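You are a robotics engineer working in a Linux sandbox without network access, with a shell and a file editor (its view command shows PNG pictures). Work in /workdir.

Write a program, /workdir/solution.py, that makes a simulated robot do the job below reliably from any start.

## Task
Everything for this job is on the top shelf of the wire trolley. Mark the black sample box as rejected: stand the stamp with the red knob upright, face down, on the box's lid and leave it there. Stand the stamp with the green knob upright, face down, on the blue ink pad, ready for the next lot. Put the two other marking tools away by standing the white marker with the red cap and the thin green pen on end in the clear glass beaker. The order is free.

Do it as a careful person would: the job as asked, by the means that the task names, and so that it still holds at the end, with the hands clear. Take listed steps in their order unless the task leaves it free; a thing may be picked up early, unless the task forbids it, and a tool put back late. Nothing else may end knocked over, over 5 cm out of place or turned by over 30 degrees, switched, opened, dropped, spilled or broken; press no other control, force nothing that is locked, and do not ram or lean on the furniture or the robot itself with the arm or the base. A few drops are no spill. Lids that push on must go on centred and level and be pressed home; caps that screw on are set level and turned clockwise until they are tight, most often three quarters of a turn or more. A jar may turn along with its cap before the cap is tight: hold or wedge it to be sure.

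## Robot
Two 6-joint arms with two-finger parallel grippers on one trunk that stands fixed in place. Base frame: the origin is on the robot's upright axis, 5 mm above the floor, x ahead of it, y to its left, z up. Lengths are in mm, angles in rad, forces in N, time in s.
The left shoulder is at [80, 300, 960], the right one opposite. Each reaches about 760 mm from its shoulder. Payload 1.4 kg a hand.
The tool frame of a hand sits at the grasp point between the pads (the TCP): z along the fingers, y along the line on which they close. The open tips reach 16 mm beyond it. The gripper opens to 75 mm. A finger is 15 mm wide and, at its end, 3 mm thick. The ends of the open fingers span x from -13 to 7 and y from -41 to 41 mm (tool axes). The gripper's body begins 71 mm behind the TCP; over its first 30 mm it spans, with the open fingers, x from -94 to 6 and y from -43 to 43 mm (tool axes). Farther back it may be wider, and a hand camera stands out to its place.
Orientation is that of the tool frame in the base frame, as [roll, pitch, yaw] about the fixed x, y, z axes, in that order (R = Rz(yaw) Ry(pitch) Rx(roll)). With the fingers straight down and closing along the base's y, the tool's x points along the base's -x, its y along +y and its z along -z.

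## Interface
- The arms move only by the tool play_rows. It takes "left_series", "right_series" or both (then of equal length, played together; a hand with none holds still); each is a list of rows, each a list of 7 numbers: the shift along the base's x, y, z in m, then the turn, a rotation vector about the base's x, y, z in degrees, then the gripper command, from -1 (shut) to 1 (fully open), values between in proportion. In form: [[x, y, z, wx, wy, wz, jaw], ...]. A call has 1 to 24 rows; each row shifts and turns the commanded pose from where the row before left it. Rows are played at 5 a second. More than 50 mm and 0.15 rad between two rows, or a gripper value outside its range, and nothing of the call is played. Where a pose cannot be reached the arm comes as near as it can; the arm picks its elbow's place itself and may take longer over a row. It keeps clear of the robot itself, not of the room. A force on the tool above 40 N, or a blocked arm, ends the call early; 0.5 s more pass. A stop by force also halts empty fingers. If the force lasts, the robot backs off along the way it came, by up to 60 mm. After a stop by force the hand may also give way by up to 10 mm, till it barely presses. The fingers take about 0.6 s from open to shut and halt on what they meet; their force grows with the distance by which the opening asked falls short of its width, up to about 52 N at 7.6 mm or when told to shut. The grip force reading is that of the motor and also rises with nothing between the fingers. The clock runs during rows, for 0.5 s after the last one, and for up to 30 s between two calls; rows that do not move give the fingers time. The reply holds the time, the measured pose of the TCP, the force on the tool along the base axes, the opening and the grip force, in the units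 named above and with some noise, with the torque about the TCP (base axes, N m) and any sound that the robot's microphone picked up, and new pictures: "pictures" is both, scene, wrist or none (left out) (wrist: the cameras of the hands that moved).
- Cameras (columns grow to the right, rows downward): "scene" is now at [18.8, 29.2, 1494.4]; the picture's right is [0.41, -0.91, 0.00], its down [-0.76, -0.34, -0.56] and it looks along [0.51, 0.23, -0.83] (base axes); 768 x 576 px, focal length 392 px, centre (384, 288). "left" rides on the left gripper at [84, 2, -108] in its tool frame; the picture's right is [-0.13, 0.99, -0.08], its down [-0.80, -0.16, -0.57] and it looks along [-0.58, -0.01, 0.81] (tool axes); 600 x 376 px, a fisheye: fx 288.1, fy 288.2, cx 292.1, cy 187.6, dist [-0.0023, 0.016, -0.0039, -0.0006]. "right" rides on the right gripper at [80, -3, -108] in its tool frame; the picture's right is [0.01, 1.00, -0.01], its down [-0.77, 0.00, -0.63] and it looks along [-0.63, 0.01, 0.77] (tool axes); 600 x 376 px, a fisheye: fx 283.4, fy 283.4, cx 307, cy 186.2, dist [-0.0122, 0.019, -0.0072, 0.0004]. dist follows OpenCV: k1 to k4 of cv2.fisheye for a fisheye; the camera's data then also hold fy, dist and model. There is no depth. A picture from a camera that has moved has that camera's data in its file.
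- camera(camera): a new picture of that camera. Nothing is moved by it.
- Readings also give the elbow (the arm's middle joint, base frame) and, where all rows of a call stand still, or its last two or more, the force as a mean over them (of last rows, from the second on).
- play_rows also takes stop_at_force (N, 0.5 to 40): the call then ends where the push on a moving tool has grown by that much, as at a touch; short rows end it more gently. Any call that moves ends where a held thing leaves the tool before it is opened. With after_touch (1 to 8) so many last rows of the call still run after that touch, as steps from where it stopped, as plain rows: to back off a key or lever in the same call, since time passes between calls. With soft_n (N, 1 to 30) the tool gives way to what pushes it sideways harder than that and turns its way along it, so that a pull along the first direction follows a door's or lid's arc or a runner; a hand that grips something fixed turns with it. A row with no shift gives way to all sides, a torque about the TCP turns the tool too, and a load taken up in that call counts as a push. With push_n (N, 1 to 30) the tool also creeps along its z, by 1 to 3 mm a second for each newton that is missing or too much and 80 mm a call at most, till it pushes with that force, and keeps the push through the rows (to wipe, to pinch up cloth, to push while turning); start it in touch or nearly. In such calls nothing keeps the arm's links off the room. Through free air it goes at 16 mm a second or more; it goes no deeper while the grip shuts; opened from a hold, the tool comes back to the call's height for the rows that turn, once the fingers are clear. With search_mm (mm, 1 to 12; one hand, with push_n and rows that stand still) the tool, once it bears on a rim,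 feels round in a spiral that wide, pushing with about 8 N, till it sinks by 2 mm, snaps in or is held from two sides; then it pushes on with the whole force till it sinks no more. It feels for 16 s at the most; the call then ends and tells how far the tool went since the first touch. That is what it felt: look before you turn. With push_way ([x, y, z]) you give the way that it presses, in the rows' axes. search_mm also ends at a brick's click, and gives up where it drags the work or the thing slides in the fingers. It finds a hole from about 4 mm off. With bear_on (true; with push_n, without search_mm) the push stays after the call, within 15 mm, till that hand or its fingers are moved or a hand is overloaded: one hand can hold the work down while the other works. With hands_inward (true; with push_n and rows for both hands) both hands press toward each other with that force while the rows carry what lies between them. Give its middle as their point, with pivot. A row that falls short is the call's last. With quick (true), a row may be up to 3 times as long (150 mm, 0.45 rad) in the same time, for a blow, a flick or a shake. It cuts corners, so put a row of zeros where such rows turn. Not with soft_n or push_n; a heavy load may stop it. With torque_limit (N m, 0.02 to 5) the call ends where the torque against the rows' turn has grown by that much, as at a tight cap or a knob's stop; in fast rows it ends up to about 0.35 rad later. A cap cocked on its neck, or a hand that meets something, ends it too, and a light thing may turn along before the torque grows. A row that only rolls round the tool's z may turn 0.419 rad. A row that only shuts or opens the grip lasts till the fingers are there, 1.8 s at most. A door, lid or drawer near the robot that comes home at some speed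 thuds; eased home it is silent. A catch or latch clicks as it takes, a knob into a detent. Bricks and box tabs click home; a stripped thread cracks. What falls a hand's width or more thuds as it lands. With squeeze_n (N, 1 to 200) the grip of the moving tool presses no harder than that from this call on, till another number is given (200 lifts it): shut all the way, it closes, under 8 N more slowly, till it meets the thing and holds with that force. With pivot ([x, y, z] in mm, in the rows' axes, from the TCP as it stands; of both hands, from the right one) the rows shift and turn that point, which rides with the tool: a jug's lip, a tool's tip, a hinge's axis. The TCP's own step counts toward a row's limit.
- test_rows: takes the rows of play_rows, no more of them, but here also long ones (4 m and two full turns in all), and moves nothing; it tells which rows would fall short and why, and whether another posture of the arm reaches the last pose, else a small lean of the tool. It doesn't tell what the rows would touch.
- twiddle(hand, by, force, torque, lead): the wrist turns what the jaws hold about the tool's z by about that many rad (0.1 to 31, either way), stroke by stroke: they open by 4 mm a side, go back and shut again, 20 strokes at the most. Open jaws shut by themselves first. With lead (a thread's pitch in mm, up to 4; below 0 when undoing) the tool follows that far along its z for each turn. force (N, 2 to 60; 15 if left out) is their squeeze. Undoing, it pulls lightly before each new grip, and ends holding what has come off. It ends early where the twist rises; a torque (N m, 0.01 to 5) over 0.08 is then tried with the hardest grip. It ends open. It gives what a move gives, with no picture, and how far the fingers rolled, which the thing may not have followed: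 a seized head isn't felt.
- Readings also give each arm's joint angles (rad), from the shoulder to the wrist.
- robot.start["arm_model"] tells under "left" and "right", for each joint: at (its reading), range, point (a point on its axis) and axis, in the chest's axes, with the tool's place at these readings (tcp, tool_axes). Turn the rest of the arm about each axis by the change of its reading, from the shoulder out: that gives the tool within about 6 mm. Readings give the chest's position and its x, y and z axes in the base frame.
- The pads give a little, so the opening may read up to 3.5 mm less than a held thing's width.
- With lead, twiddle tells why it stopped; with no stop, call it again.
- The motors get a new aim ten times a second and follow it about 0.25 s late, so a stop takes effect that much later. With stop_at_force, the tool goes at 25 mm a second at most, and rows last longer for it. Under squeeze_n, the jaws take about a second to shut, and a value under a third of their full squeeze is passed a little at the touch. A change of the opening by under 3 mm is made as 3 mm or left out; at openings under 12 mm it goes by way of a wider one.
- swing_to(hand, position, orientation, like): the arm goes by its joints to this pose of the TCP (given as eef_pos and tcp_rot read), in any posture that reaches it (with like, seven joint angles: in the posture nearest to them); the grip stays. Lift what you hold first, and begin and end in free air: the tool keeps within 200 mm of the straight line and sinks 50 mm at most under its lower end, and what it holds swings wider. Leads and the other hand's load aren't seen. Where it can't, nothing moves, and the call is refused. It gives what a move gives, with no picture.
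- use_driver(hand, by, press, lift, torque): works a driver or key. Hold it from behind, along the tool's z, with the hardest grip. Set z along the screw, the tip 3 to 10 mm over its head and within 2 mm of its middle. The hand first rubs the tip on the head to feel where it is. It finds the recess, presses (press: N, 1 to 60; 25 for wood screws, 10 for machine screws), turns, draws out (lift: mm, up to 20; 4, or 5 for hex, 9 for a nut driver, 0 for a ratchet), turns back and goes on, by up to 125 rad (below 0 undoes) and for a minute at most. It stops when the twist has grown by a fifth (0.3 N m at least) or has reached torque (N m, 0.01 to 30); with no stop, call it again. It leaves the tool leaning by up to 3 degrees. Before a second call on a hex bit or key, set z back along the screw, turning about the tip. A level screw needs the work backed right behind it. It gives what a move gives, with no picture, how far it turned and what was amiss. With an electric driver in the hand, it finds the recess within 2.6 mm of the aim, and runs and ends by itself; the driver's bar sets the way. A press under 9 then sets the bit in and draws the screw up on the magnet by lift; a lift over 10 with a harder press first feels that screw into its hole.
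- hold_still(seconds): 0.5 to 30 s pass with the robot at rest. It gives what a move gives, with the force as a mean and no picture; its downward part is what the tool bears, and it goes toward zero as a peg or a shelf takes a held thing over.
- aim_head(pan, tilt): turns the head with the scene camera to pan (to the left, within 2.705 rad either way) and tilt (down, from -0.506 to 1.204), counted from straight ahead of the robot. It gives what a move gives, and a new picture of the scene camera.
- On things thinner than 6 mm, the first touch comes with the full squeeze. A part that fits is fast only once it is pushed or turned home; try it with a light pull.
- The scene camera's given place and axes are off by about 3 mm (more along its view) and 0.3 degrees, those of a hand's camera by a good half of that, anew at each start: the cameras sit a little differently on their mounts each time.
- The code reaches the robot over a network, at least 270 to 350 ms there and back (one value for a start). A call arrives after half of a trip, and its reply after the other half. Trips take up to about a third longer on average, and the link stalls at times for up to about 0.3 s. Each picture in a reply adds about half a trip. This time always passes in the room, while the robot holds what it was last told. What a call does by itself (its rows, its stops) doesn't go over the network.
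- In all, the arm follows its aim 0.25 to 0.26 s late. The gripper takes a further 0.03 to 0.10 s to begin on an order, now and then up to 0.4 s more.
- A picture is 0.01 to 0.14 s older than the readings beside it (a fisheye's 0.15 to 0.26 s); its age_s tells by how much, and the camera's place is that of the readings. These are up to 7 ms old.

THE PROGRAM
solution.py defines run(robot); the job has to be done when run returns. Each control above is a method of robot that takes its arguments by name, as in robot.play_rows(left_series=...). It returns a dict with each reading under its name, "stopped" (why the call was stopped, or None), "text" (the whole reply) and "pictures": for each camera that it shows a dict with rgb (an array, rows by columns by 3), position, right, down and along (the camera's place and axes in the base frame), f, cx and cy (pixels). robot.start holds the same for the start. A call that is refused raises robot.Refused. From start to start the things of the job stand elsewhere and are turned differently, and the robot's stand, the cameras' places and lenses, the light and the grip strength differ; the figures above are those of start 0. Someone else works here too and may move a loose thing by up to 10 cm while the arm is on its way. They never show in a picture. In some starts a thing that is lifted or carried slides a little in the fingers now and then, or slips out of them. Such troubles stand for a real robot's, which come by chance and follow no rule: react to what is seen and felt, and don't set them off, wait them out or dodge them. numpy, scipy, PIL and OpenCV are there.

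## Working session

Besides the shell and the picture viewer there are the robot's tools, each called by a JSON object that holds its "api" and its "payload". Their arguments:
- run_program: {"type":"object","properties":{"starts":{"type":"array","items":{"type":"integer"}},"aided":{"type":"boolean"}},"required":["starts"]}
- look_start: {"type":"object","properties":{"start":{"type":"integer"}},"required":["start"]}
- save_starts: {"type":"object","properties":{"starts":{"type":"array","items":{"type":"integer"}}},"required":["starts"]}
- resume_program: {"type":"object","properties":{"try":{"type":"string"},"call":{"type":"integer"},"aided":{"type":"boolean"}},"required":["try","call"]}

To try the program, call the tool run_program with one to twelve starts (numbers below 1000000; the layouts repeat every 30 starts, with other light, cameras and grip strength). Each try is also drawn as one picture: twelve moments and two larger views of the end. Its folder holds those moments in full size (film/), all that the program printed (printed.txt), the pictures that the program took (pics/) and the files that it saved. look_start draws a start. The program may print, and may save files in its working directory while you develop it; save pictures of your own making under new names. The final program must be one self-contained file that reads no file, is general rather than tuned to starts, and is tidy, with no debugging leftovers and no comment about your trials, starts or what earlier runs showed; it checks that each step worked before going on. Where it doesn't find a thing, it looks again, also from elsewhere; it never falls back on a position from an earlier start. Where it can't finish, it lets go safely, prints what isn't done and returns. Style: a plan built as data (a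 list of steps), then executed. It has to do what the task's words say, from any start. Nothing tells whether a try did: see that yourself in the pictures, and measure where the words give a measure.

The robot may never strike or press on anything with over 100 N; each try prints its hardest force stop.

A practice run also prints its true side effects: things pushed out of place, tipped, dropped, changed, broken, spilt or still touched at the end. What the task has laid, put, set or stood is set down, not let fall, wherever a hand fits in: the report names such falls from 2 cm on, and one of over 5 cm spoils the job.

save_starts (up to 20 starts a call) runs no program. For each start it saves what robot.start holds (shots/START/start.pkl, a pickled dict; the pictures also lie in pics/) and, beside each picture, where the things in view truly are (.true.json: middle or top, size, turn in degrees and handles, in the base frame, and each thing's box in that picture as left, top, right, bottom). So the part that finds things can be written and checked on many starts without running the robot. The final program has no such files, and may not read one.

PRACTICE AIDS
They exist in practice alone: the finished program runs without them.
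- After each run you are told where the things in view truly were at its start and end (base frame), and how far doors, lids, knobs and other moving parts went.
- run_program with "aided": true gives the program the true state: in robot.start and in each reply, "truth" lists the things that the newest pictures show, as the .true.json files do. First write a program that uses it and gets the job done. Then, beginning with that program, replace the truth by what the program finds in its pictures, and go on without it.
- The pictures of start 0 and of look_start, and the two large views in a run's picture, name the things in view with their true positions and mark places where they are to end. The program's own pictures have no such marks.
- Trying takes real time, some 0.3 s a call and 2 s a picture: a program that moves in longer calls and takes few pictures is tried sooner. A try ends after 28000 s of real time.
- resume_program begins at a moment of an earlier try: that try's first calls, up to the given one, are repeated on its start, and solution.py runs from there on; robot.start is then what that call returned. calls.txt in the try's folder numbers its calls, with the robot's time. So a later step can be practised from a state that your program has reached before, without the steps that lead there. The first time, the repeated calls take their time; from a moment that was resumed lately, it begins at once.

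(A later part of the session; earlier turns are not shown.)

{"api": "run_program", "payload": {"starts": [100,101,102,103,104,105,106,107,108,109]}}

```text
start 100: the program ran to its end; ended at 360 s after 195 calls; force stops 0; side effects: none; picture: runs/015_start100/film.png
truly, at the start (base frame, mm): reject stamp middle [590.0, 118.0, 634.0], turned 3.0 degrees; sample box middle [443.0, 271.0, 609.0], turned 3.0 degrees; pass stamp middle [592.0, 248.0, 620.0], turned 3.0 degrees; ink pad middle [590.0, 118.0, 590.0], turned 3.0 degrees; marker pen middle [420.0, 101.0, 592.0], turned 3.0 degrees; lab beaker middle [586.0, -22.0, 631.0], turned 3.0 degrees; pen middle [468.0, -20.0, 588.0], turned 3.0 degrees
truly, at the end (base frame, mm): reject stamp middle [439.0, 271.0, 673.0], turned 23.0 degrees; sample box middle [443.0, 271.0, 609.0], turned 3.0 degrees; pass stamp middle [592.0, 119.0, 634.0], turned 2.0 degrees; ink pad middle [590.0, 118.0, 590.0], turned 3.0 degrees; marker pen middle [596.0, -35.0, 654.0], turned -35.0 degrees; lab beaker middle [585.0, -22.0, 631.0], turned 2.0 degrees; pen middle [596.0, -16.0, 648.0], turned -2.0 degrees
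truly, parts that move: bake oven door turns from 0 (shut) to 100 (open) degrees: 0 at the start, 0 to 0 on the way, 0 at the end; bake oven door latch turns from 0 (shut) to 90 (open) degrees: 0 at the start, 0 to 0 on the way, 0 at the end

start 101: the program ran to its end; ended at 395 s after 210 calls; force stops 0; side effects: none; picture: runs/015_start101/film.png
truly, at the start (base frame, mm): reject stamp middle [477.0, 67.0, 641.0], turned 6.0 degrees; sample box middle [322.0, 211.0, 619.0], turned 6.0 degrees; pass stamp middle [473.0, 197.0, 627.0], turned 6.0 degrees; ink pad middle [477.0, 67.0, 597.0], turned 6.0 degrees; marker pen middle [308.0, 40.0, 599.0], turned 6.0 degrees; lab beaker middle [481.0, -73.0, 638.0], turned 6.0 degrees; pen middle [363.0, -78.0, 595.0], turned 6.0 degrees; filled resin mould middle [489.0, 297.0, 603.0], turned 6.0 degrees
truly, at the end (base frame, mm): reject stamp middle [325.0, 209.0, 685.0], turned 4.0 degrees; sample box middle [322.0, 211.0, 619.0], turned 6.0 degrees; pass stamp middle [478.0, 66.0, 641.0], turned 5.0 degrees; ink pad middle [477.0, 66.0, 597.0], turned 6.0 degrees; marker pen middle [496.0, -80.0, 660.0], turned -26.0 degrees; lab beaker middle [481.0, -74.0, 638.0], turned 6.0 degrees; pen middle [485.0, -62.0, 656.0], turned 38.0 degrees; filled resin mould middle [489.0, 297.0, 603.0], turned 6.0 degrees
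truly, parts that move: bake oven door turns from 0 (shut) to 100 (open) degrees: 0 at the start, 0 to 0 on the way, 0 at the end; bake oven door latch turns from 0 (shut) to 90 (open) degrees: 0 at the start, 0 to 0 on the way, 0 at the end
the pen is no longer where it was.

start 102: the program ran to its end; ended at 317 s after 176 calls; force stops 0; side effects: none; picture: runs/015_start102/film.png
truly, at the start (base frame, mm): reject stamp middle [543.0, -187.0, 627.0], turned -5.0 degrees; sample box middle [416.0, -16.0, 603.0], turned -5.0 degrees; pass stamp middle [562.0, -58.0, 613.0], turned -5.0 degrees; ink pad middle [543.0, -187.0, 583.0], turned -5.0 degrees; marker pen middle [372.0, -182.0, 585.0], turned -5.0 degrees; lab beaker middle [521.0, -325.0, 624.0], turned -5.0 degrees; pen middle [404.0, -308.0, 581.0], turned -5.0 degrees; filled resin mould middle [596.0, 38.0, 589.0], turned -5.0 degrees
truly, at the end (base frame, mm): reject stamp middle [414.0, -20.0, 667.0], turned 13.0 degrees; sample box middle [416.0, -16.0, 603.0], turned -5.0 degrees; pass stamp middle [544.0, -187.0, 627.0], turned -4.0 degrees; ink pad middle [543.0, -186.0, 583.0], turned -5.0 degrees; marker pen middle [535.0, -314.0, 647.0], turned 61.0 degrees; lab beaker middle [523.0, -324.0, 624.0], turned -4.0 degrees; pen middle [525.0, -336.0, 642.0], turned -47.0 degrees
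truly, parts that move: bake oven door latch turns from 0 (shut) to 90 (open) degrees: 0 at the start, 0 to 0 on the way, 0 at the end; bake oven door turns from 0 (shut) to 100 (open) degrees: 0 at the start, 0 to 0 on the way, 0 at the end
the pen is no longer where it was.

start 103: the program ran to its end; ended at 581 s after 315 calls; force stops 0; side effects: none; picture: runs/015_start103/film.png
truly, at the start (base frame, mm): reject stamp middle [505.0, -62.0, 633.0], turned -2.0 degrees; sample box middle [370.0, 102.0, 610.0], turned -2.0 degrees; pass stamp middle [517.0, 68.0, 619.0], turned -2.0 degrees; ink pad middle [505.0, -62.0, 589.0], turned -2.0 degrees; marker pen middle [334.0, -65.0, 591.0], turned -2.0 degrees; lab beaker middle [489.0, -201.0, 629.0], turned -2.0 degrees; pen middle [372.0, -189.0, 587.0], turned -2.0 degrees
truly, at the end (base frame, mm): reject stamp middle [372.0, 106.0, 676.0], turned 28.0 degrees; sample box middle [370.0, 102.0, 610.0], turned -2.0 degrees; pass stamp middle [507.0, -63.0, 633.0], turned 0.0 degrees; ink pad middle [505.0, -62.0, 589.0], turned -2.0 degrees; marker pen middle [514.0, -212.0, 653.0], turned -25.0 degrees; lab beaker middle [500.0, -200.0, 629.0], turned -6.0 degrees; pen middle [516.0, -194.0, 650.0], turned -6.0 degrees
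truly, parts that move: bake oven door turns from 0 (shut) to 100 (open) degrees: 0 at the start, 0 to 0 on the way, 0 at the end; bake oven door latch turns from 0 (shut) to 90 (open) degrees: 0 at the start, 0 to 0 on the way, 0 at the end
something is in the hand's way.
something is in the hand's way.
something is in the hand's way.

start 104: the program ran to its end; ended at 341 s after 189 calls; force stops 0; side effects: none; picture: runs/015_start104/film.png
truly, at the start (base frame, mm): reject stamp middle [583.0, -71.0, 628.0], turned -5.0 degrees; sample box middle [457.0, 99.0, 606.0], turned -5.0 degrees; pass stamp middle [602.0, 57.0, 614.0], turned -5.0 degrees; ink pad middle [583.0, -71.0, 584.0], turned -5.0 degrees; marker pen middle [412.0, -66.0, 586.0], turned -5.0 degrees; lab beaker middle [561.0, -210.0, 625.0], turned -5.0 degrees; pen middle [444.0, -192.0, 582.0], turned -5.0 degrees; filled resin mould middle [637.0, 153.0, 590.0], turned -5.0 degrees
truly, at the end (base frame, mm): reject stamp middle [456.0, 100.0, 672.0], turned 16.0 degrees; sample box middle [457.0, 99.0, 606.0], turned -5.0 degrees; pass stamp middle [584.0, -73.0, 628.0], turned -5.0 degrees; ink pad middle [584.0, -71.0, 584.0], turned -5.0 degrees; marker pen middle [577.0, -199.0, 648.0], turned 69.0 degrees; lab beaker middle [564.0, -209.0, 625.0], turned -5.0 degrees; pen middle [576.0, -216.0, 643.0], turned 12.0 degrees
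truly, parts that move: bake oven door latch turns from 0 (shut) to 90 (open) degrees: 0 at the start, 0 to 0 on the way, 0 at the end; bake oven door turns from 0 (shut) to 100 (open) degrees: 0 at the start, 0 to 0 on the way, 0 at the end

start 105: the program ran to its end; ended at 428 s after 236 calls; force stops 0; side effects: none; picture: runs/015_start105/film.png
truly, at the start (base frame, mm): reject stamp middle [542.0, -22.0, 636.0], turned 4.0 degrees; sample box middle [391.0, 127.0, 614.0], turned 4.0 degrees; pass stamp middle [541.0, 108.0, 622.0], turned 4.0 degrees; ink pad middle [542.0, -22.0, 592.0], turned 4.0 degrees; marker pen middle [372.0, -43.0, 594.0], turned 4.0 degrees; lab beaker middle [541.0, -162.0, 633.0], turned 4.0 degrees; pen middle [423.0, -163.0, 590.0], turned 4.0 degrees; filled resin mould middle [560.0, 208.0, 598.0], turned 4.0 degrees
truly, at the end (base frame, mm): reject stamp middle [391.0, 125.0, 680.0], turned 32.0 degrees; sample box middle [391.0, 126.0, 614.0], turned 4.0 degrees; pass stamp middle [543.0, -25.0, 636.0], turned 3.0 degrees; ink pad middle [544.0, -23.0, 592.0], turned 4.0 degrees; marker pen middle [554.0, -149.0, 656.0], turned 72.0 degrees; lab beaker middle [544.0, -162.0, 633.0], turned 4.0 degrees; pen middle [554.0, -171.0, 652.0], turned -11.0 degrees
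truly, parts that move: bake oven door latch turns from 0 (shut) to 90 (open) degrees: 0 at the start, 0 to 0 on the way, 0 at the end; bake oven door turns from 0 (shut) to 100 (open) degrees: 0 at the start, 0 to 0 on the way, 0 at the end
the green stamp slipped out of the fingers.

start 106: the program ran to its end; ended at 359 s after 197 calls; force stops 0; side effects: none; picture: runs/015_start106/film.png
truly, at the start (base frame, mm): reject stamp middle [496.0, -17.0, 629.0], turned 6.0 degrees; sample box middle [340.0, 127.0, 606.0], turned 6.0 degrees; pass stamp middle [491.0, 113.0, 615.0], turned 6.0 degrees; ink pad middle [496.0, -17.0, 585.0], turned 6.0 degrees; marker pen middle [327.0, -44.0, 587.0], turned 6.0 degrees; lab beaker middle [500.0, -157.0, 625.0], turned 6.0 degrees; pen middle [382.0, -161.0, 583.0], turned 6.0 degrees; filled resin mould middle [507.0, 214.0, 591.0], turned 6.0 degrees
truly, at the end (base frame, mm): reject stamp middle [339.0, 124.0, 672.0], turned 37.0 degrees; sample box middle [340.0, 127.0, 606.0], turned 6.0 degrees; pass stamp middle [496.0, -17.0, 629.0], turned 6.0 degrees; ink pad middle [496.0, -17.0, 585.0], turned 6.0 degrees; marker pen middle [517.0, -165.0, 648.0], turned -31.0 degrees; lab beaker middle [503.0, -157.0, 625.0], turned 5.0 degrees; pen middle [510.0, -146.0, 643.0], turned 20.0 degrees
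truly, parts that move: bake oven door turns from 0 (shut) to 100 (open) degrees: 0 at the start, 0 to 0 on the way, 0 at the end; bake oven door latch turns from 0 (shut) to 90 (open) degrees: 0 at the start, 0 to 0 on the way, 0 at the end

start 107: the program ran to its end; ended at 452 s after 253 calls; force stops 0; side effects: none; picture: runs/015_start107/film.png
truly, at the start (base frame, mm): reject stamp middle [591.0, -4.0, 632.0], turned -3.0 degrees; sample box middle [459.0, 162.0, 610.0], turned -3.0 degrees; pass stamp middle [606.0, 126.0, 618.0], turned -3.0 degrees; ink pad middle [591.0, -4.0, 588.0], turned -3.0 degrees; marker pen middle [420.0, -4.0, 590.0], turned -3.0 degrees; lab beaker middle [573.0, -143.0, 629.0], turned -3.0 degrees; pen middle [456.0, -129.0, 586.0], turned -3.0 degrees; filled resin mould middle [637.0, 223.0, 594.0], turned -3.0 degrees
truly, at the end (base frame, mm): reject stamp middle [461.0, 164.0, 676.0], turned 7.0 degrees; sample box middle [459.0, 162.0, 610.0], turned -3.0 degrees; pass stamp middle [592.0, -6.0, 632.0], turned -3.0 degrees; ink pad middle [592.0, -4.0, 588.0], turned -3.0 degrees; marker pen middle [595.0, -132.0, 652.0], turned 22.0 degrees; lab beaker middle [580.0, -141.0, 629.0], turned -3.0 degrees; pen middle [595.0, -148.0, 650.0], turned 3.0 degrees
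truly, parts that move: bake oven door turns from 0 (shut) to 100 (open) degrees: 0 at the start, 0 to 0 on the way, 0 at the end; bake oven door latch turns from 0 (shut) to 90 (open) degrees: 0 at the start, 0 to 0 on the way, 0 at the end
something is in the hand's way.
the marker is no longer where it was.

start 108: the program ran to its end; ended at 351 s after 196 calls; force stops 0; side effects: none; picture: runs/015_start108/film.png
truly, at the start (base frame, mm): reject stamp middle [621.0, 40.0, 640.0], turned -5.0 degrees; sample box middle [496.0, 211.0, 615.0], turned -5.0 degrees; pass stamp middle [641.0, 168.0, 626.0], turned -5.0 degrees; ink pad middle [621.0, 40.0, 596.0], turned -5.0 degrees; marker pen middle [450.0, 46.0, 598.0], turned -5.0 degrees; lab beaker middle [598.0, -99.0, 636.0], turned -5.0 degrees; pen middle [481.0, -80.0, 594.0], turned -5.0 degrees; filled resin mould middle [676.0, 264.0, 602.0], turned -5.0 degrees
truly, at the end (base frame, mm): reject stamp middle [494.0, 212.0, 678.0], turned -7.0 degrees; sample box middle [497.0, 211.0, 615.0], turned -5.0 degrees; pass stamp middle [623.0, 38.0, 640.0], turned -6.0 degrees; ink pad middle [621.0, 39.0, 596.0], turned -5.0 degrees; marker pen middle [613.0, -111.0, 660.0], turned -44.0 degrees; lab beaker middle [601.0, -98.0, 636.0], turned -8.0 degrees; pen middle [613.0, -96.0, 654.0], turned -21.0 degrees
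truly, parts that move: bake oven door turns from 0 (shut) to 100 (open) degrees: 0 at the start, 0 to 0 on the way, 0 at the end; bake oven door latch turns from 0 (shut) to 90 (open) degrees: 0 at the start, 0 to 0 on the way, 0 at the end

start 109: the program ran to its end; ended at 534 s after 289 calls; force stops 0; side effects: none; picture: runs/015_start109/film.png
truly, at the start (base frame, mm): reject stamp middle [633.0, -79.0, 628.0], turned -3.0 degrees; sample box middle [501.0, 88.0, 604.0], turned -3.0 degrees; pass stamp middle [648.0, 50.0, 614.0], turned -3.0 degrees; ink pad middle [633.0, -79.0, 584.0], turned -3.0 degrees; marker pen middle [462.0, -79.0, 586.0], turned -3.0 degrees; lab beaker middle [615.0, -218.0, 624.0], turned -3.0 degrees; pen middle [497.0, -204.0, 582.0], turned -3.0 degrees
truly, at the end (base frame, mm): reject stamp middle [501.0, 85.0, 669.0], turned 18.0 degrees; sample box middle [507.0, 89.0, 604.0], turned -3.0 degrees; pass stamp middle [635.0, -78.0, 628.0], turned -2.0 degrees; ink pad middle [638.0, -78.0, 584.0], turned -4.0 degrees; marker pen middle [642.0, -203.0, 647.0], turned 80.0 degrees; lab beaker middle [633.0, -215.0, 624.0], turned -2.0 degrees; pen middle [644.0, -221.0, 643.0], turned 16.0 degrees
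truly, parts that move: bake oven door latch turns from 0 (shut) to 90 (open) degrees: 0 at the start, 0 to 0 on the way, 0 at the end; bake oven door turns from 0 (shut) to 100 (open) degrees: 0 at the start, 0 to 0 on the way, 0 at the end
the fingers missed the pen.
the fingers missed the pen.
the fingers missed the pen.
the fingers missed the pen.
the fingers missed the pen.
```

```bash
cd /workdir && ls && cat build.sh around.sh ev.sh && wc -l src/*
```

```text
around.sh
build.sh
dev.py
e1.py
e10.py
e11.py
e12.py
e2.py
e3.py
e4.py
e5.py
e6.py
e7.py
e8.py
e9.py
ed.py
errs.pkl
ev.sh
exp_head.py
lib.py
lint.py
mont.py
o1
o2
pics
rim010_start2.pkl
rim010_start5.pkl
rimA.pkl
rimB.pkl
runs
shots
sol.py
solution.py
src
start0
t1.py
t10.py
t11.py
t12.py
t13.py
t14.py
t15.py
t16.py
t17.py
t18.py
t19.py
t2.py
t20.py
t21.py
t22.py
t23.py
t24.py
t25.py
t26.py
t27.py
t28.py
t29.py
t3.py
t30.py
t31.py
t32.py
t33.py
t34.py
t4.py
t5.py
t6.py
t7.py
t8.py
t9.py
tab.py
v
#!/bin/sh
# build.sh [dev [drop]]
cd /workdir; python3 -c "
import glob
open('solution.py','w').write('\n\n\n'.join(open(f).read().strip('\n') for f in sorted(glob.glob('src/[a-y]_*.py')))+'\n')"
[ "$1" = dev ] && cat src/z_dev.py >> solution.py; [ "$2" = drop ] && cat src/z_drop.txt >> solution.py; python3 -c "import solution" && wc -l solution.py
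#!/bin/sh
# around.sh RUN [before] [after] [filter]
./ev.sh $1 0 9999 "${4:-zzzz}" | grep -B${2:-4} -A${3:-0} "PRINT"
#!/bin/sh
# ev.sh RUN FROM TO [grep -v pattern]
awk -v a=$2 -v b=$3 '$1>=a && $1<=b' /workdir/runs/$1/ev.txt | grep -Ev "${4:-zzzz}" | sed 's/While.*: //; s/  */ /g; s/\[ /[/g; s/ \]/]/g; s/^ //; s/\.\([] ]\)/\1/g; s/-0\([] ]\)/0\1/g; s/ hold \[0 0 0\] \[0 0 0\]//'"; s/'//g" | cut -c1-200
   98 src/a_base.py
  169 src/b_shapes.py
  222 src/c_vision.py
  114 src/d_find.py
  208 src/e_arm.py
  215 src/f_scene.py
  246 src/g_plan.py
  205 src/h_job.py
   58 src/z_dev.py
   14 src/z_drop.txt
 1549 total
```

```bash
cd /workdir && cat src/e_arm* src/h_job*
```

```text
# ---------------------------------------------------------------- the arms

class Setback(Exception):
    """Something did not go as planned."""


UPPER_ARM, FOREARM, WRIST, SHOULDER_OUT = 264.0, 252.2, 73.9, 20.0
CHAIN = ((shift(), "z"), (shift(x=SHOULDER_OUT), "y"), (shift(z=UPPER_ARM), "y"),
         (shift(z=FOREARM), "y"), (shift(z=WRIST), "x"), (shift(), "z"))
JOINT_RANGE = np.array([(-120, -80, 21, -74, -88, -118), (120, 111, 160, 101, 88, 118)])
TOOL = shift(43.6, 0, 166.7)
PALM = np.r_[lattice((-76, -30, -82, 21), (-12, -30, -82, 21), 3, (-76, 30, -82, 21), (-12, 30, -82, 21), 3),
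             np.linspace((-44, 0, -120, 36), (-44, 0, -170, 38), 2)]
HAND_CAMERA = np.linspace((0, 0, -140, 14), (83, 0, -114, 26), 4)
WRIST_MOTORS = np.array([(0, 0, 0, 42), (0, 0, WRIST, 44), (-62, 0, WRIST, 40), (-40, 0, 25, 34)])
FULL_OPENING, CREEP_PER_ROW, JOINT_SLACK = 75.0, 3.2, 16.0
SQUEEZE, TOUCH_FORCE = 40.0, 2.0


def finger_balls(opening, side):
    y = side * opening / 2
    return lattice((3.5, y + 1.5 * side, 13.5, 2.5), (-3.5, y + 1.5 * side, 13.5, 2.5), 3,
                   (-9, y + 15 * side, -58, 15), (-72, y + 15 * side, -64, 15), 6)


class Arm:
    """One arm. Its poses are where the hand truly is on the map, not where the motors read it."""

    def __init__(self, robot, side):
        self.robot, self.side = robot, side
        hub, shoulder = np.add(robot.start["arm_model"][side]["point"][:2], robot.start["chest position"])
        self.base = shift(hub[0], hub[1], shoulder[2])
        self.parking = self.base @ shift(230, 70 * np.sign(hub[1]), 10) @ turn("y", 180)
        self.flaws = np.zeros(12)    # offsets of the joints, then a shift and a turn of the hand
        self.doubt = np.diag(np.r_[np.array([0.7, 0.7, 1, 2.5, 2.5, 2.5]) * DEG, [8] * 3, [0.7 * DEG] * 3] ** 2)
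        self.load = self.hold = None    # the thing in the fingers, and its pose in the tool frame
        self.snags = []
        self.slack = JOINT_SLACK        # how far it may be sent down before it begins to follow
        self.read(robot.start)
        self.opening, self.last_fix = self.gap, self.reading
        self.view = Picture(robot.start["pictures"][side])    # what the camera takes in, in the tool frame
        self.view.pose = self.mount = inverse(self.reading) @ self.view.pose
        self.view.screen_off([hull_of_balls(np.r_[finger_balls(60, -1), finger_balls(60, 1)]), hull_of_balls(PALM)])

    def read(self, reply):
        axes = Rotation.from_euler("xyz", reply[f"{self.side}_tcp_rot"]).as_matrix()
        self.reading = make_pose(axes, reply[f"{self.side}_eef_pos"])
        self.gap = reply[f"{self.side}_finger_gap"]

    def links(self, joints):
        poses = [self.base]
        for i, (offset, axis) in enumerate(CHAIN):
            poses.append(poses[-1] @ offset @ turn(axis, joints[..., i]))
        return poses[1:] + [poses[-1] @ TOOL]

    def joints_for(self, poses):
        """Joint angles in degrees. Where a pose is too far away the elbow comes out straight."""
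        hand = inverse(self.base) @ poses @ inverse(TOOL)
        swing = heading(hand[..., :3, 3])
        hand = np.moveaxis(turn("z", -swing) @ hand, (-2, -1), (0, 1))
        pitch = np.arctan2(hand[0, 2], hand[2, 2]) % (2 * np.pi)
        out, up = hand[0, 3] - SHOULDER_OUT - WRIST * np.sin(pitch), hand[2, 3] - WRIST * np.cos(pitch)
        bend = (out ** 2 + up ** 2 - UPPER_ARM ** 2 - FOREARM ** 2) / (2 * UPPER_ARM * FOREARM)
        elbow = np.arccos(np.clip(bend, -1, 1))
        shoulder = np.arctan2(out, up) - np.arctan2(FOREARM * np.sin(elbow), UPPER_ARM + FOREARM * np.cos(elbow))
        sideways, roll = -np.arcsin(np.clip(hand[1, 2], -1, 1)), np.arctan2(hand[1, 0], hand[1, 1])
        return np.stack([swing * DEG, shoulder, elbow, pitch - shoulder - elbow, sideways, roll], -1) / DEG

    @staticmethod
    def leeway(joints):
        """Degrees left to the nearest end of a joint's range."""
        return np.minimum(joints - JOINT_RANGE[0], JOINT_RANGE[1] - joints).min(-1)

    def balls(self, joints, opening):
        """Groups of balls that fill the two fingers, palm, camera, wrist, forearm and upper arm."""
        _, upper_arm, forearm, wrist, _, _, tool = self.links(joints)
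        groups = [(tool, finger_balls(opening, -1)), (tool, finger_balls(opening, 1)), (tool, PALM),
                  (tool, HAND_CAMERA), (wrist, WRIST_MOTORS),
                  (forearm, np.linspace((-35, 0, 10, 65), (0, 0, FOREARM, 42), 5)),
                  (upper_arm, np.linspace((0, 0, 0, 55), (0, 0, UPPER_ARM, 55), 2))]
        return [place_balls(pose, balls) for pose, balls in groups]

    def body(self, joints, opening):
        """The balls of all that can come near the work."""
        return np.concatenate(self.balls(joints, opening)[:-1], -2)

    def body_at(self, poses):
        return self.body(self.joints_for(poses), self.gap)

    def effects(self, pose):
        """The step of the hand that each of the flaws makes at that pose."""
        links = self.links(self.joints_for(pose))
        axes = np.array([link[:3, "xyz".index(axis)] for link, (_, axis) in zip(links, CHAIN)])
        levers = np.array([pose[:3, 3] - link[:3, 3] for link in links[:6]])
        return np.c_[np.c_[np.cross(axes, levers), axes].T, np.eye(6)]

    @property
    def pose(self):
        return nudged(self.reading, self.effects(self.reading) @ self.flaws)

    @property
    def height(self):
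        return self.pose[2, 3]

    def reading_for(self, pose):
        reading = pose
        for _ in range(2):
            reading = nudged(pose, -self.effects(reading) @ self.flaws)
        return reading

    def drift(self):
        """Adds the doubt that has come with moving. Returns the covariance of the hand's pose."""
        distance, angle = length(step_between(self.last_fix, self.reading).reshape(2, 3))
        spreads = [min(1.2 + 0.015 * distance + 5 * angle, 7), (0.3 + 0.002 * distance + angle) * DEG]
        self.doubt[6:, 6:] += np.diag(np.repeat(spreads, 3) ** 2)
        self.last_fix = self.reading
        effects = self.effects(self.reading)
        return effects @ self.doubt @ effects.T

    def learn(self, pose, covariance):
        """Takes over the pose of the hand, with its covariance, that was fitted to a picture."""
        effects = self.effects(self.reading)
        before = effects @ self.doubt @ effects.T
        gain = self.doubt @ effects.T @ inverse(before)
        self.flaws = self.flaws + gain @ step_between(self.pose, pose)
        self.doubt = self.doubt - gain @ (before - covariance) @ gain.T

    def unload(self, dropped):
        """Takes note that the load leaves the hand and has to be found again. Returns it."""
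        thing, self.load = self.load, None
        thing.pose, thing.sure, thing.dropped = self.pose @ self.hold, False, dropped
        return thing

    def snag(self, what):
        """Takes note of a pose that gave trouble."""
        self.snags.append(self.pose)
        return Setback(what)

    def play(self, steps, **options):
        """Plays the steps as rows. Returns whether the arm was stopped on the way."""
        jaw = float(np.clip(2 * self.opening / FULL_OPENING - 1, -1, 1))
        rows = [[*(step[:3] / 1000).tolist(), *(step[3:] / DEG).tolist(), jaw] for step in steps]
        for i in range(0, len(rows), 24):
            try:
                reply = self.robot.play_rows(**{f"{self.side}_series": rows[i:i + 24]}, **options)
            except self.robot.Refused as refusal:
                raise Setback(f"a move was refused ({refusal})") from refusal
            self.read(reply)
            if self.load and self.gap < 3:
                raise Setback(f"the {self.unload(dropped=True).name} slipped out of the fingers")
            if reply["stopped"] or "out of reach" in reply["text"]:
                return True
        return False

    def follow(self, poses, stride=36):
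        steps, at, self.slack = [], self.reading, JOINT_SLACK
        for number, reading in enumerate(map(self.reading_for, poses), 1):
            step = step_between(at, reading)
            rows = max(length(step[:3]) / stride, length(step[3:]) / 0.14)
            if rows > 0.5 or number == len(poses):
                steps, at = steps + [step / int(rows + 1)] * int(rows + 1), reading
        if self.play(steps) or length(self.pose[:3, 3] - poses[-1][:3, 3]) > 50:
            raise self.snag("the arm was held up on its way")

    def settle(self, pose, tolerance):
        """Goes straight to a pose nearby, and makes up for what the soft joints leave undone."""
        asked = self.pose[:3, 3]
        for _ in range(5):
            step = step_between(self.pose, pose)
            step[2] *= not -1 < step[2] < 4
            if length(step[:3]) < tolerance and length(step[3:]) < 0.6 * tolerance * DEG:
                return
            asked += step[:3]
            self.follow([nudged(self.pose, step)], stride=15)
            undone = np.minimum(asked - self.pose[:3, 3], (np.inf, np.inf, 0))
            if length(undone) > 34:
                self.follow([shift(*-0.7 * undone) @ self.pose], stride=15)
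                raise self.snag("something holds the hand back")

    def creep(self, rows):
        """Goes down for some rows, pressing only lightly on what it meets. Returns whether the way was free."""
        before, expected = self.height, rows * CREEP_PER_ROW - self.slack
        self.slack = max(-expected, 0)
        if self.play([np.zeros(6)] * rows, push_n=TOUCH_FORCE, push_way=[0, 0, -1]):
            raise self.snag("the arm was held up on its way down")
        return expected < 1 or before - self.height > 0.3 * expected

    def sink(self, height):
        """Creeps down to a height. Returns whether nothing bears the hand there."""
        free = True
        while free and self.height > height + 4:
            free = self.creep(int(np.clip(round((self.height - height) / CREEP_PER_ROW), 2, 24)))
        if self.height > height + 12:
            raise self.snag("something is in the hand's way")
        return free

    def touch_down(self, height, rows):
        """Sinks to where it should touch, then feels on, some rows at a time, until it is borne."""
        if self.sink(height):
            while self.creep(rows):
                if self.height < height - 18:
                    raise Setback("nothing bears the hand")

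    def set_fingers(self, opening):
        self.opening = opening
        self.play([np.zeros(6)] * 3, squeeze_n=SQUEEZE)


# ---------------------------------------------------------------- doing the job

ATTEMPTS = 10


class Impasse(Setback):
    """Trying again would not help."""


@contextmanager
def reported(purpose):
    """Prints a setback and goes on after it."""
    try:
        yield
    except Setback as setback:
        print(f"While trying to {purpose}: {setback}.")


class Job:
    def __init__(self, robot):
        self.scene = Scene(robot)
        self.stand_back()
        self.scene.find_trolley()

    def travel(self, arm, goal):
        if length(step_between(arm.pose, goal) * np.repeat([1, 200], 3)) > 25:
            arm.follow(route(self.scene, arm, goal))

    def stand_back(self):
        for arm in 2 * sorted(self.scene.arms, key=lambda arm: -arm.height):
            with reported(f"draw the {arm.side} arm back"):
                self.travel(arm, arm.parking)

    def inspect(self, spot):
        """Looks at a spot of the shelf from close by, with a free hand."""
        scene, views = self.scene, [(np.inf, None, None)]
        for arm in scene.arms:
            if not arm.load:
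                other = scene.other(arm)
                views.append((*viewpoint(scene, arm, spot, other.body_at(other.parking)), arm))
        cost, pose, arm = min(views, key=first)
        if np.isfinite(cost):
            self.travel(scene.other(arm), scene.other(arm).parking)
            self.travel(arm, pose)
            scene.look(arm, everywhere=True)

    def find(self, *needed):
        """Looks for what is missing or fell: from the head with the arms out of the way, then from close by."""
        scene = self.scene
        if not all(thing.sure for thing in needed):
            self.stand_back()
            scene.look(everywhere=True)
        tour = list(place(scene.shelf.pose, combinations((100, -100), (0, 240, -240), [0]).T))
        for thing in needed:
            thing.sure &= not thing.dropped
            for spot in tour if thing.pose is None else [scene.region(thing, False)[0][:3, 3], *tour]:
                if not thing.sure:
                    self.inspect(spot)
            if not thing.sure:
                thing.pose = None
                raise Impasse(f"the {thing.name} is nowhere to be seen")

    def watch(self, *arms):
        """Looks, and objects if something near the first hand is no longer where it was."""
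        before = {thing: thing.middle for thing in self.scene.resting() if thing.sure}
        seen = self.scene.look(*arms)
        for thing, middle in before.items():
            near = length((np.array([middle, thing.middle]) - arms[0].pose[:3, 3])[:, :2]).min() < 220
            if near and (length(thing.middle - middle) > 12 or not thing.sure):
                raise Setback(f"the {thing.name} is no longer where it was")
        return seen

    def approach(self, arms, aim, landmark, stops):
        """Brings the first hand down by stages over the pose that aim() gives, looking at each stage."""
        arm, seen = arms[0], []
        if not arm.flaws.any():
            self.travel(arm, shift(z=140) @ aim())
            self.watch(arm)
        self.travel(arm, shift(z=stops[0]) @ aim())
        for rise in stops:
            if rise < stops[0]:
                arm.sink(aim()[2, 3] + rise)
            seen += self.watch(*arms)
            arm.settle(shift(z=rise) @ aim(), tolerance=2.5)
        if landmark and landmark not in seen:
            landmark.sure = False
            raise Setback(f"the {landmark.name} is out of sight")

    def pick_up(self, thing, goals):
        scene = self.scene
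        cost, arm, hold = best_grasp(scene, thing, with_stopovers(scene, thing, goals))
        if cost >= OUT_OF_REACH:
            raise Impasse(f"no hand can bring the {thing.name} to its place")
        self.travel(scene.other(arm), scene.other(arm).parking)

        def aim():
            return thing.pose @ inverse(hold)

        opening = opening_for(scene, arm, aim(), thing)
        arm.set_fingers(opening)
        if thing.on_end or not thing.shape.slender:
            self.approach([arm], aim, thing, (55, 0))
        else:
            self.approach([arm], aim, thing, (65, 18))
            arm.touch_down(aim()[2, 3], rows=2)
            if abs(aim()[2, 1]) > 0.1:
                arm.set_fingers(thing.shape.width + 5)
                arm.touch_down(aim()[2, 3], rows=2)
        arm.set_fingers(0)
        if abs(arm.gap - thing.shape.width + 1) > 5:
            arm.set_fingers(opening)
            thing.sure = False
            raise Setback(f"the fingers missed the {thing.name}")
        arm.load, arm.hold = thing, inverse(arm.pose) @ thing.pose
        arm.follow([shift(z=25) @ arm.pose], stride=10)
        scene.look(arm)
        return arm

    def set_down(self, arm, wanted):
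        """Sets the load down at one of the wanted goals, or where it can be gripped better for them."""
        scene, thing = self.scene, arm.load
        options = [(cost, goals, pose) for goals in with_stopovers(scene, thing, wanted)
                   for cost, pose in zip(goals.costs_with(scene, arm, thing, arm.hold[None])[0], goals.poses)]
        cost, goals, pose = min(options, key=first)
        if np.isinf(cost):
            raise Impasse(f"there is no place for the {thing.name}")
        anchor = goals.landmark or goals.support
        offset = inverse(anchor.top) @ pose

        def aim():
            return anchor.top @ offset @ inverse(arm.hold)

        arms = [arm]
        if anchor.shape is BEAKER:
            arms += self.post_watcher(arm, anchor, [arm.pose, aim(), shift(z=goals.stops[0] + 30) @ aim()])
        self.approach(arms, aim, goals.landmark, goals.stops)
        arm.touch_down(aim()[2, 3], rows=1)
        if goals.landmark:
            self.watch(*arms)
        self.let_go(arm)
        scene.look(*arms)

    def post_watcher(self, arm, thing, poses):
        """Brings the other hand to where it sees a thing that this hand, at these poses, can't."""
        watcher = self.scene.other(arm)
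        taken = np.concatenate(arm.body_at(np.array(poses)))
        cost, pose = viewpoint(self.scene, watcher, thing.position, taken)
        if np.isinf(cost):
            return []
        self.travel(watcher, pose)
        self.watch(arm, watcher)
        return [watcher]

    def let_go(self, arm):
        thing = arm.unload(dropped=False)
        arm.set_fingers(opening_for(self.scene, arm, arm.pose, thing))
        arm.follow([shift(*55 * unit(UP - arm.pose[:3, 2])) @ arm.pose], stride=12)

    def lay_aside(self, arm):
        """Frees a hand whose load can't go to its place: onto a free spot, or else straight down."""
        for _ in range(3):
            if arm.load:
                with reported(f"lay the {arm.load.name} aside"):
                    self.set_down(arm, NOWHERE)
        if arm.load:
            with reported(f"put the {arm.load.name} down"):
                while arm.creep(4):
                    pass
                self.let_go(arm)

    def carry_out(self, step):
        """Works on a step until the cameras show it done. Returns whether they do."""
        scene = self.scene
        thing, target = scene.things[step.thing], scene.things[step.target]
        with reported("see where the glass stands"):
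            self.find(scene.things["beaker"])
        for attempts_left in range(ATTEMPTS, -1, -1):
            try:
                holder = next((arm for arm in scene.arms if arm.load is thing), None)
                self.find(*([target] if holder else [target, thing]))
                if not holder and step.done(scene):
                    return True
                if attempts_left:
                    holder = holder or self.pick_up(thing, step.goals(scene))
                    self.set_down(holder, step.goals(scene))
            except Setback as setback:
                print(f"While trying to {step}: {setback}.")
                if isinstance(setback, Impasse):
                    break
        for arm in scene.arms:
            self.lay_aside(arm)
        return False


def run(robot):
    job = Job(robot)
    for _ in range(2):
        undone = [step for step in PLAN if not job.carry_out(step)]
        job.stand_back()
        job.scene.look()
        if all(step.done(job.scene) for step in PLAN):
            return
    for step in undone:
        print(f"Not done: {step}.")
```

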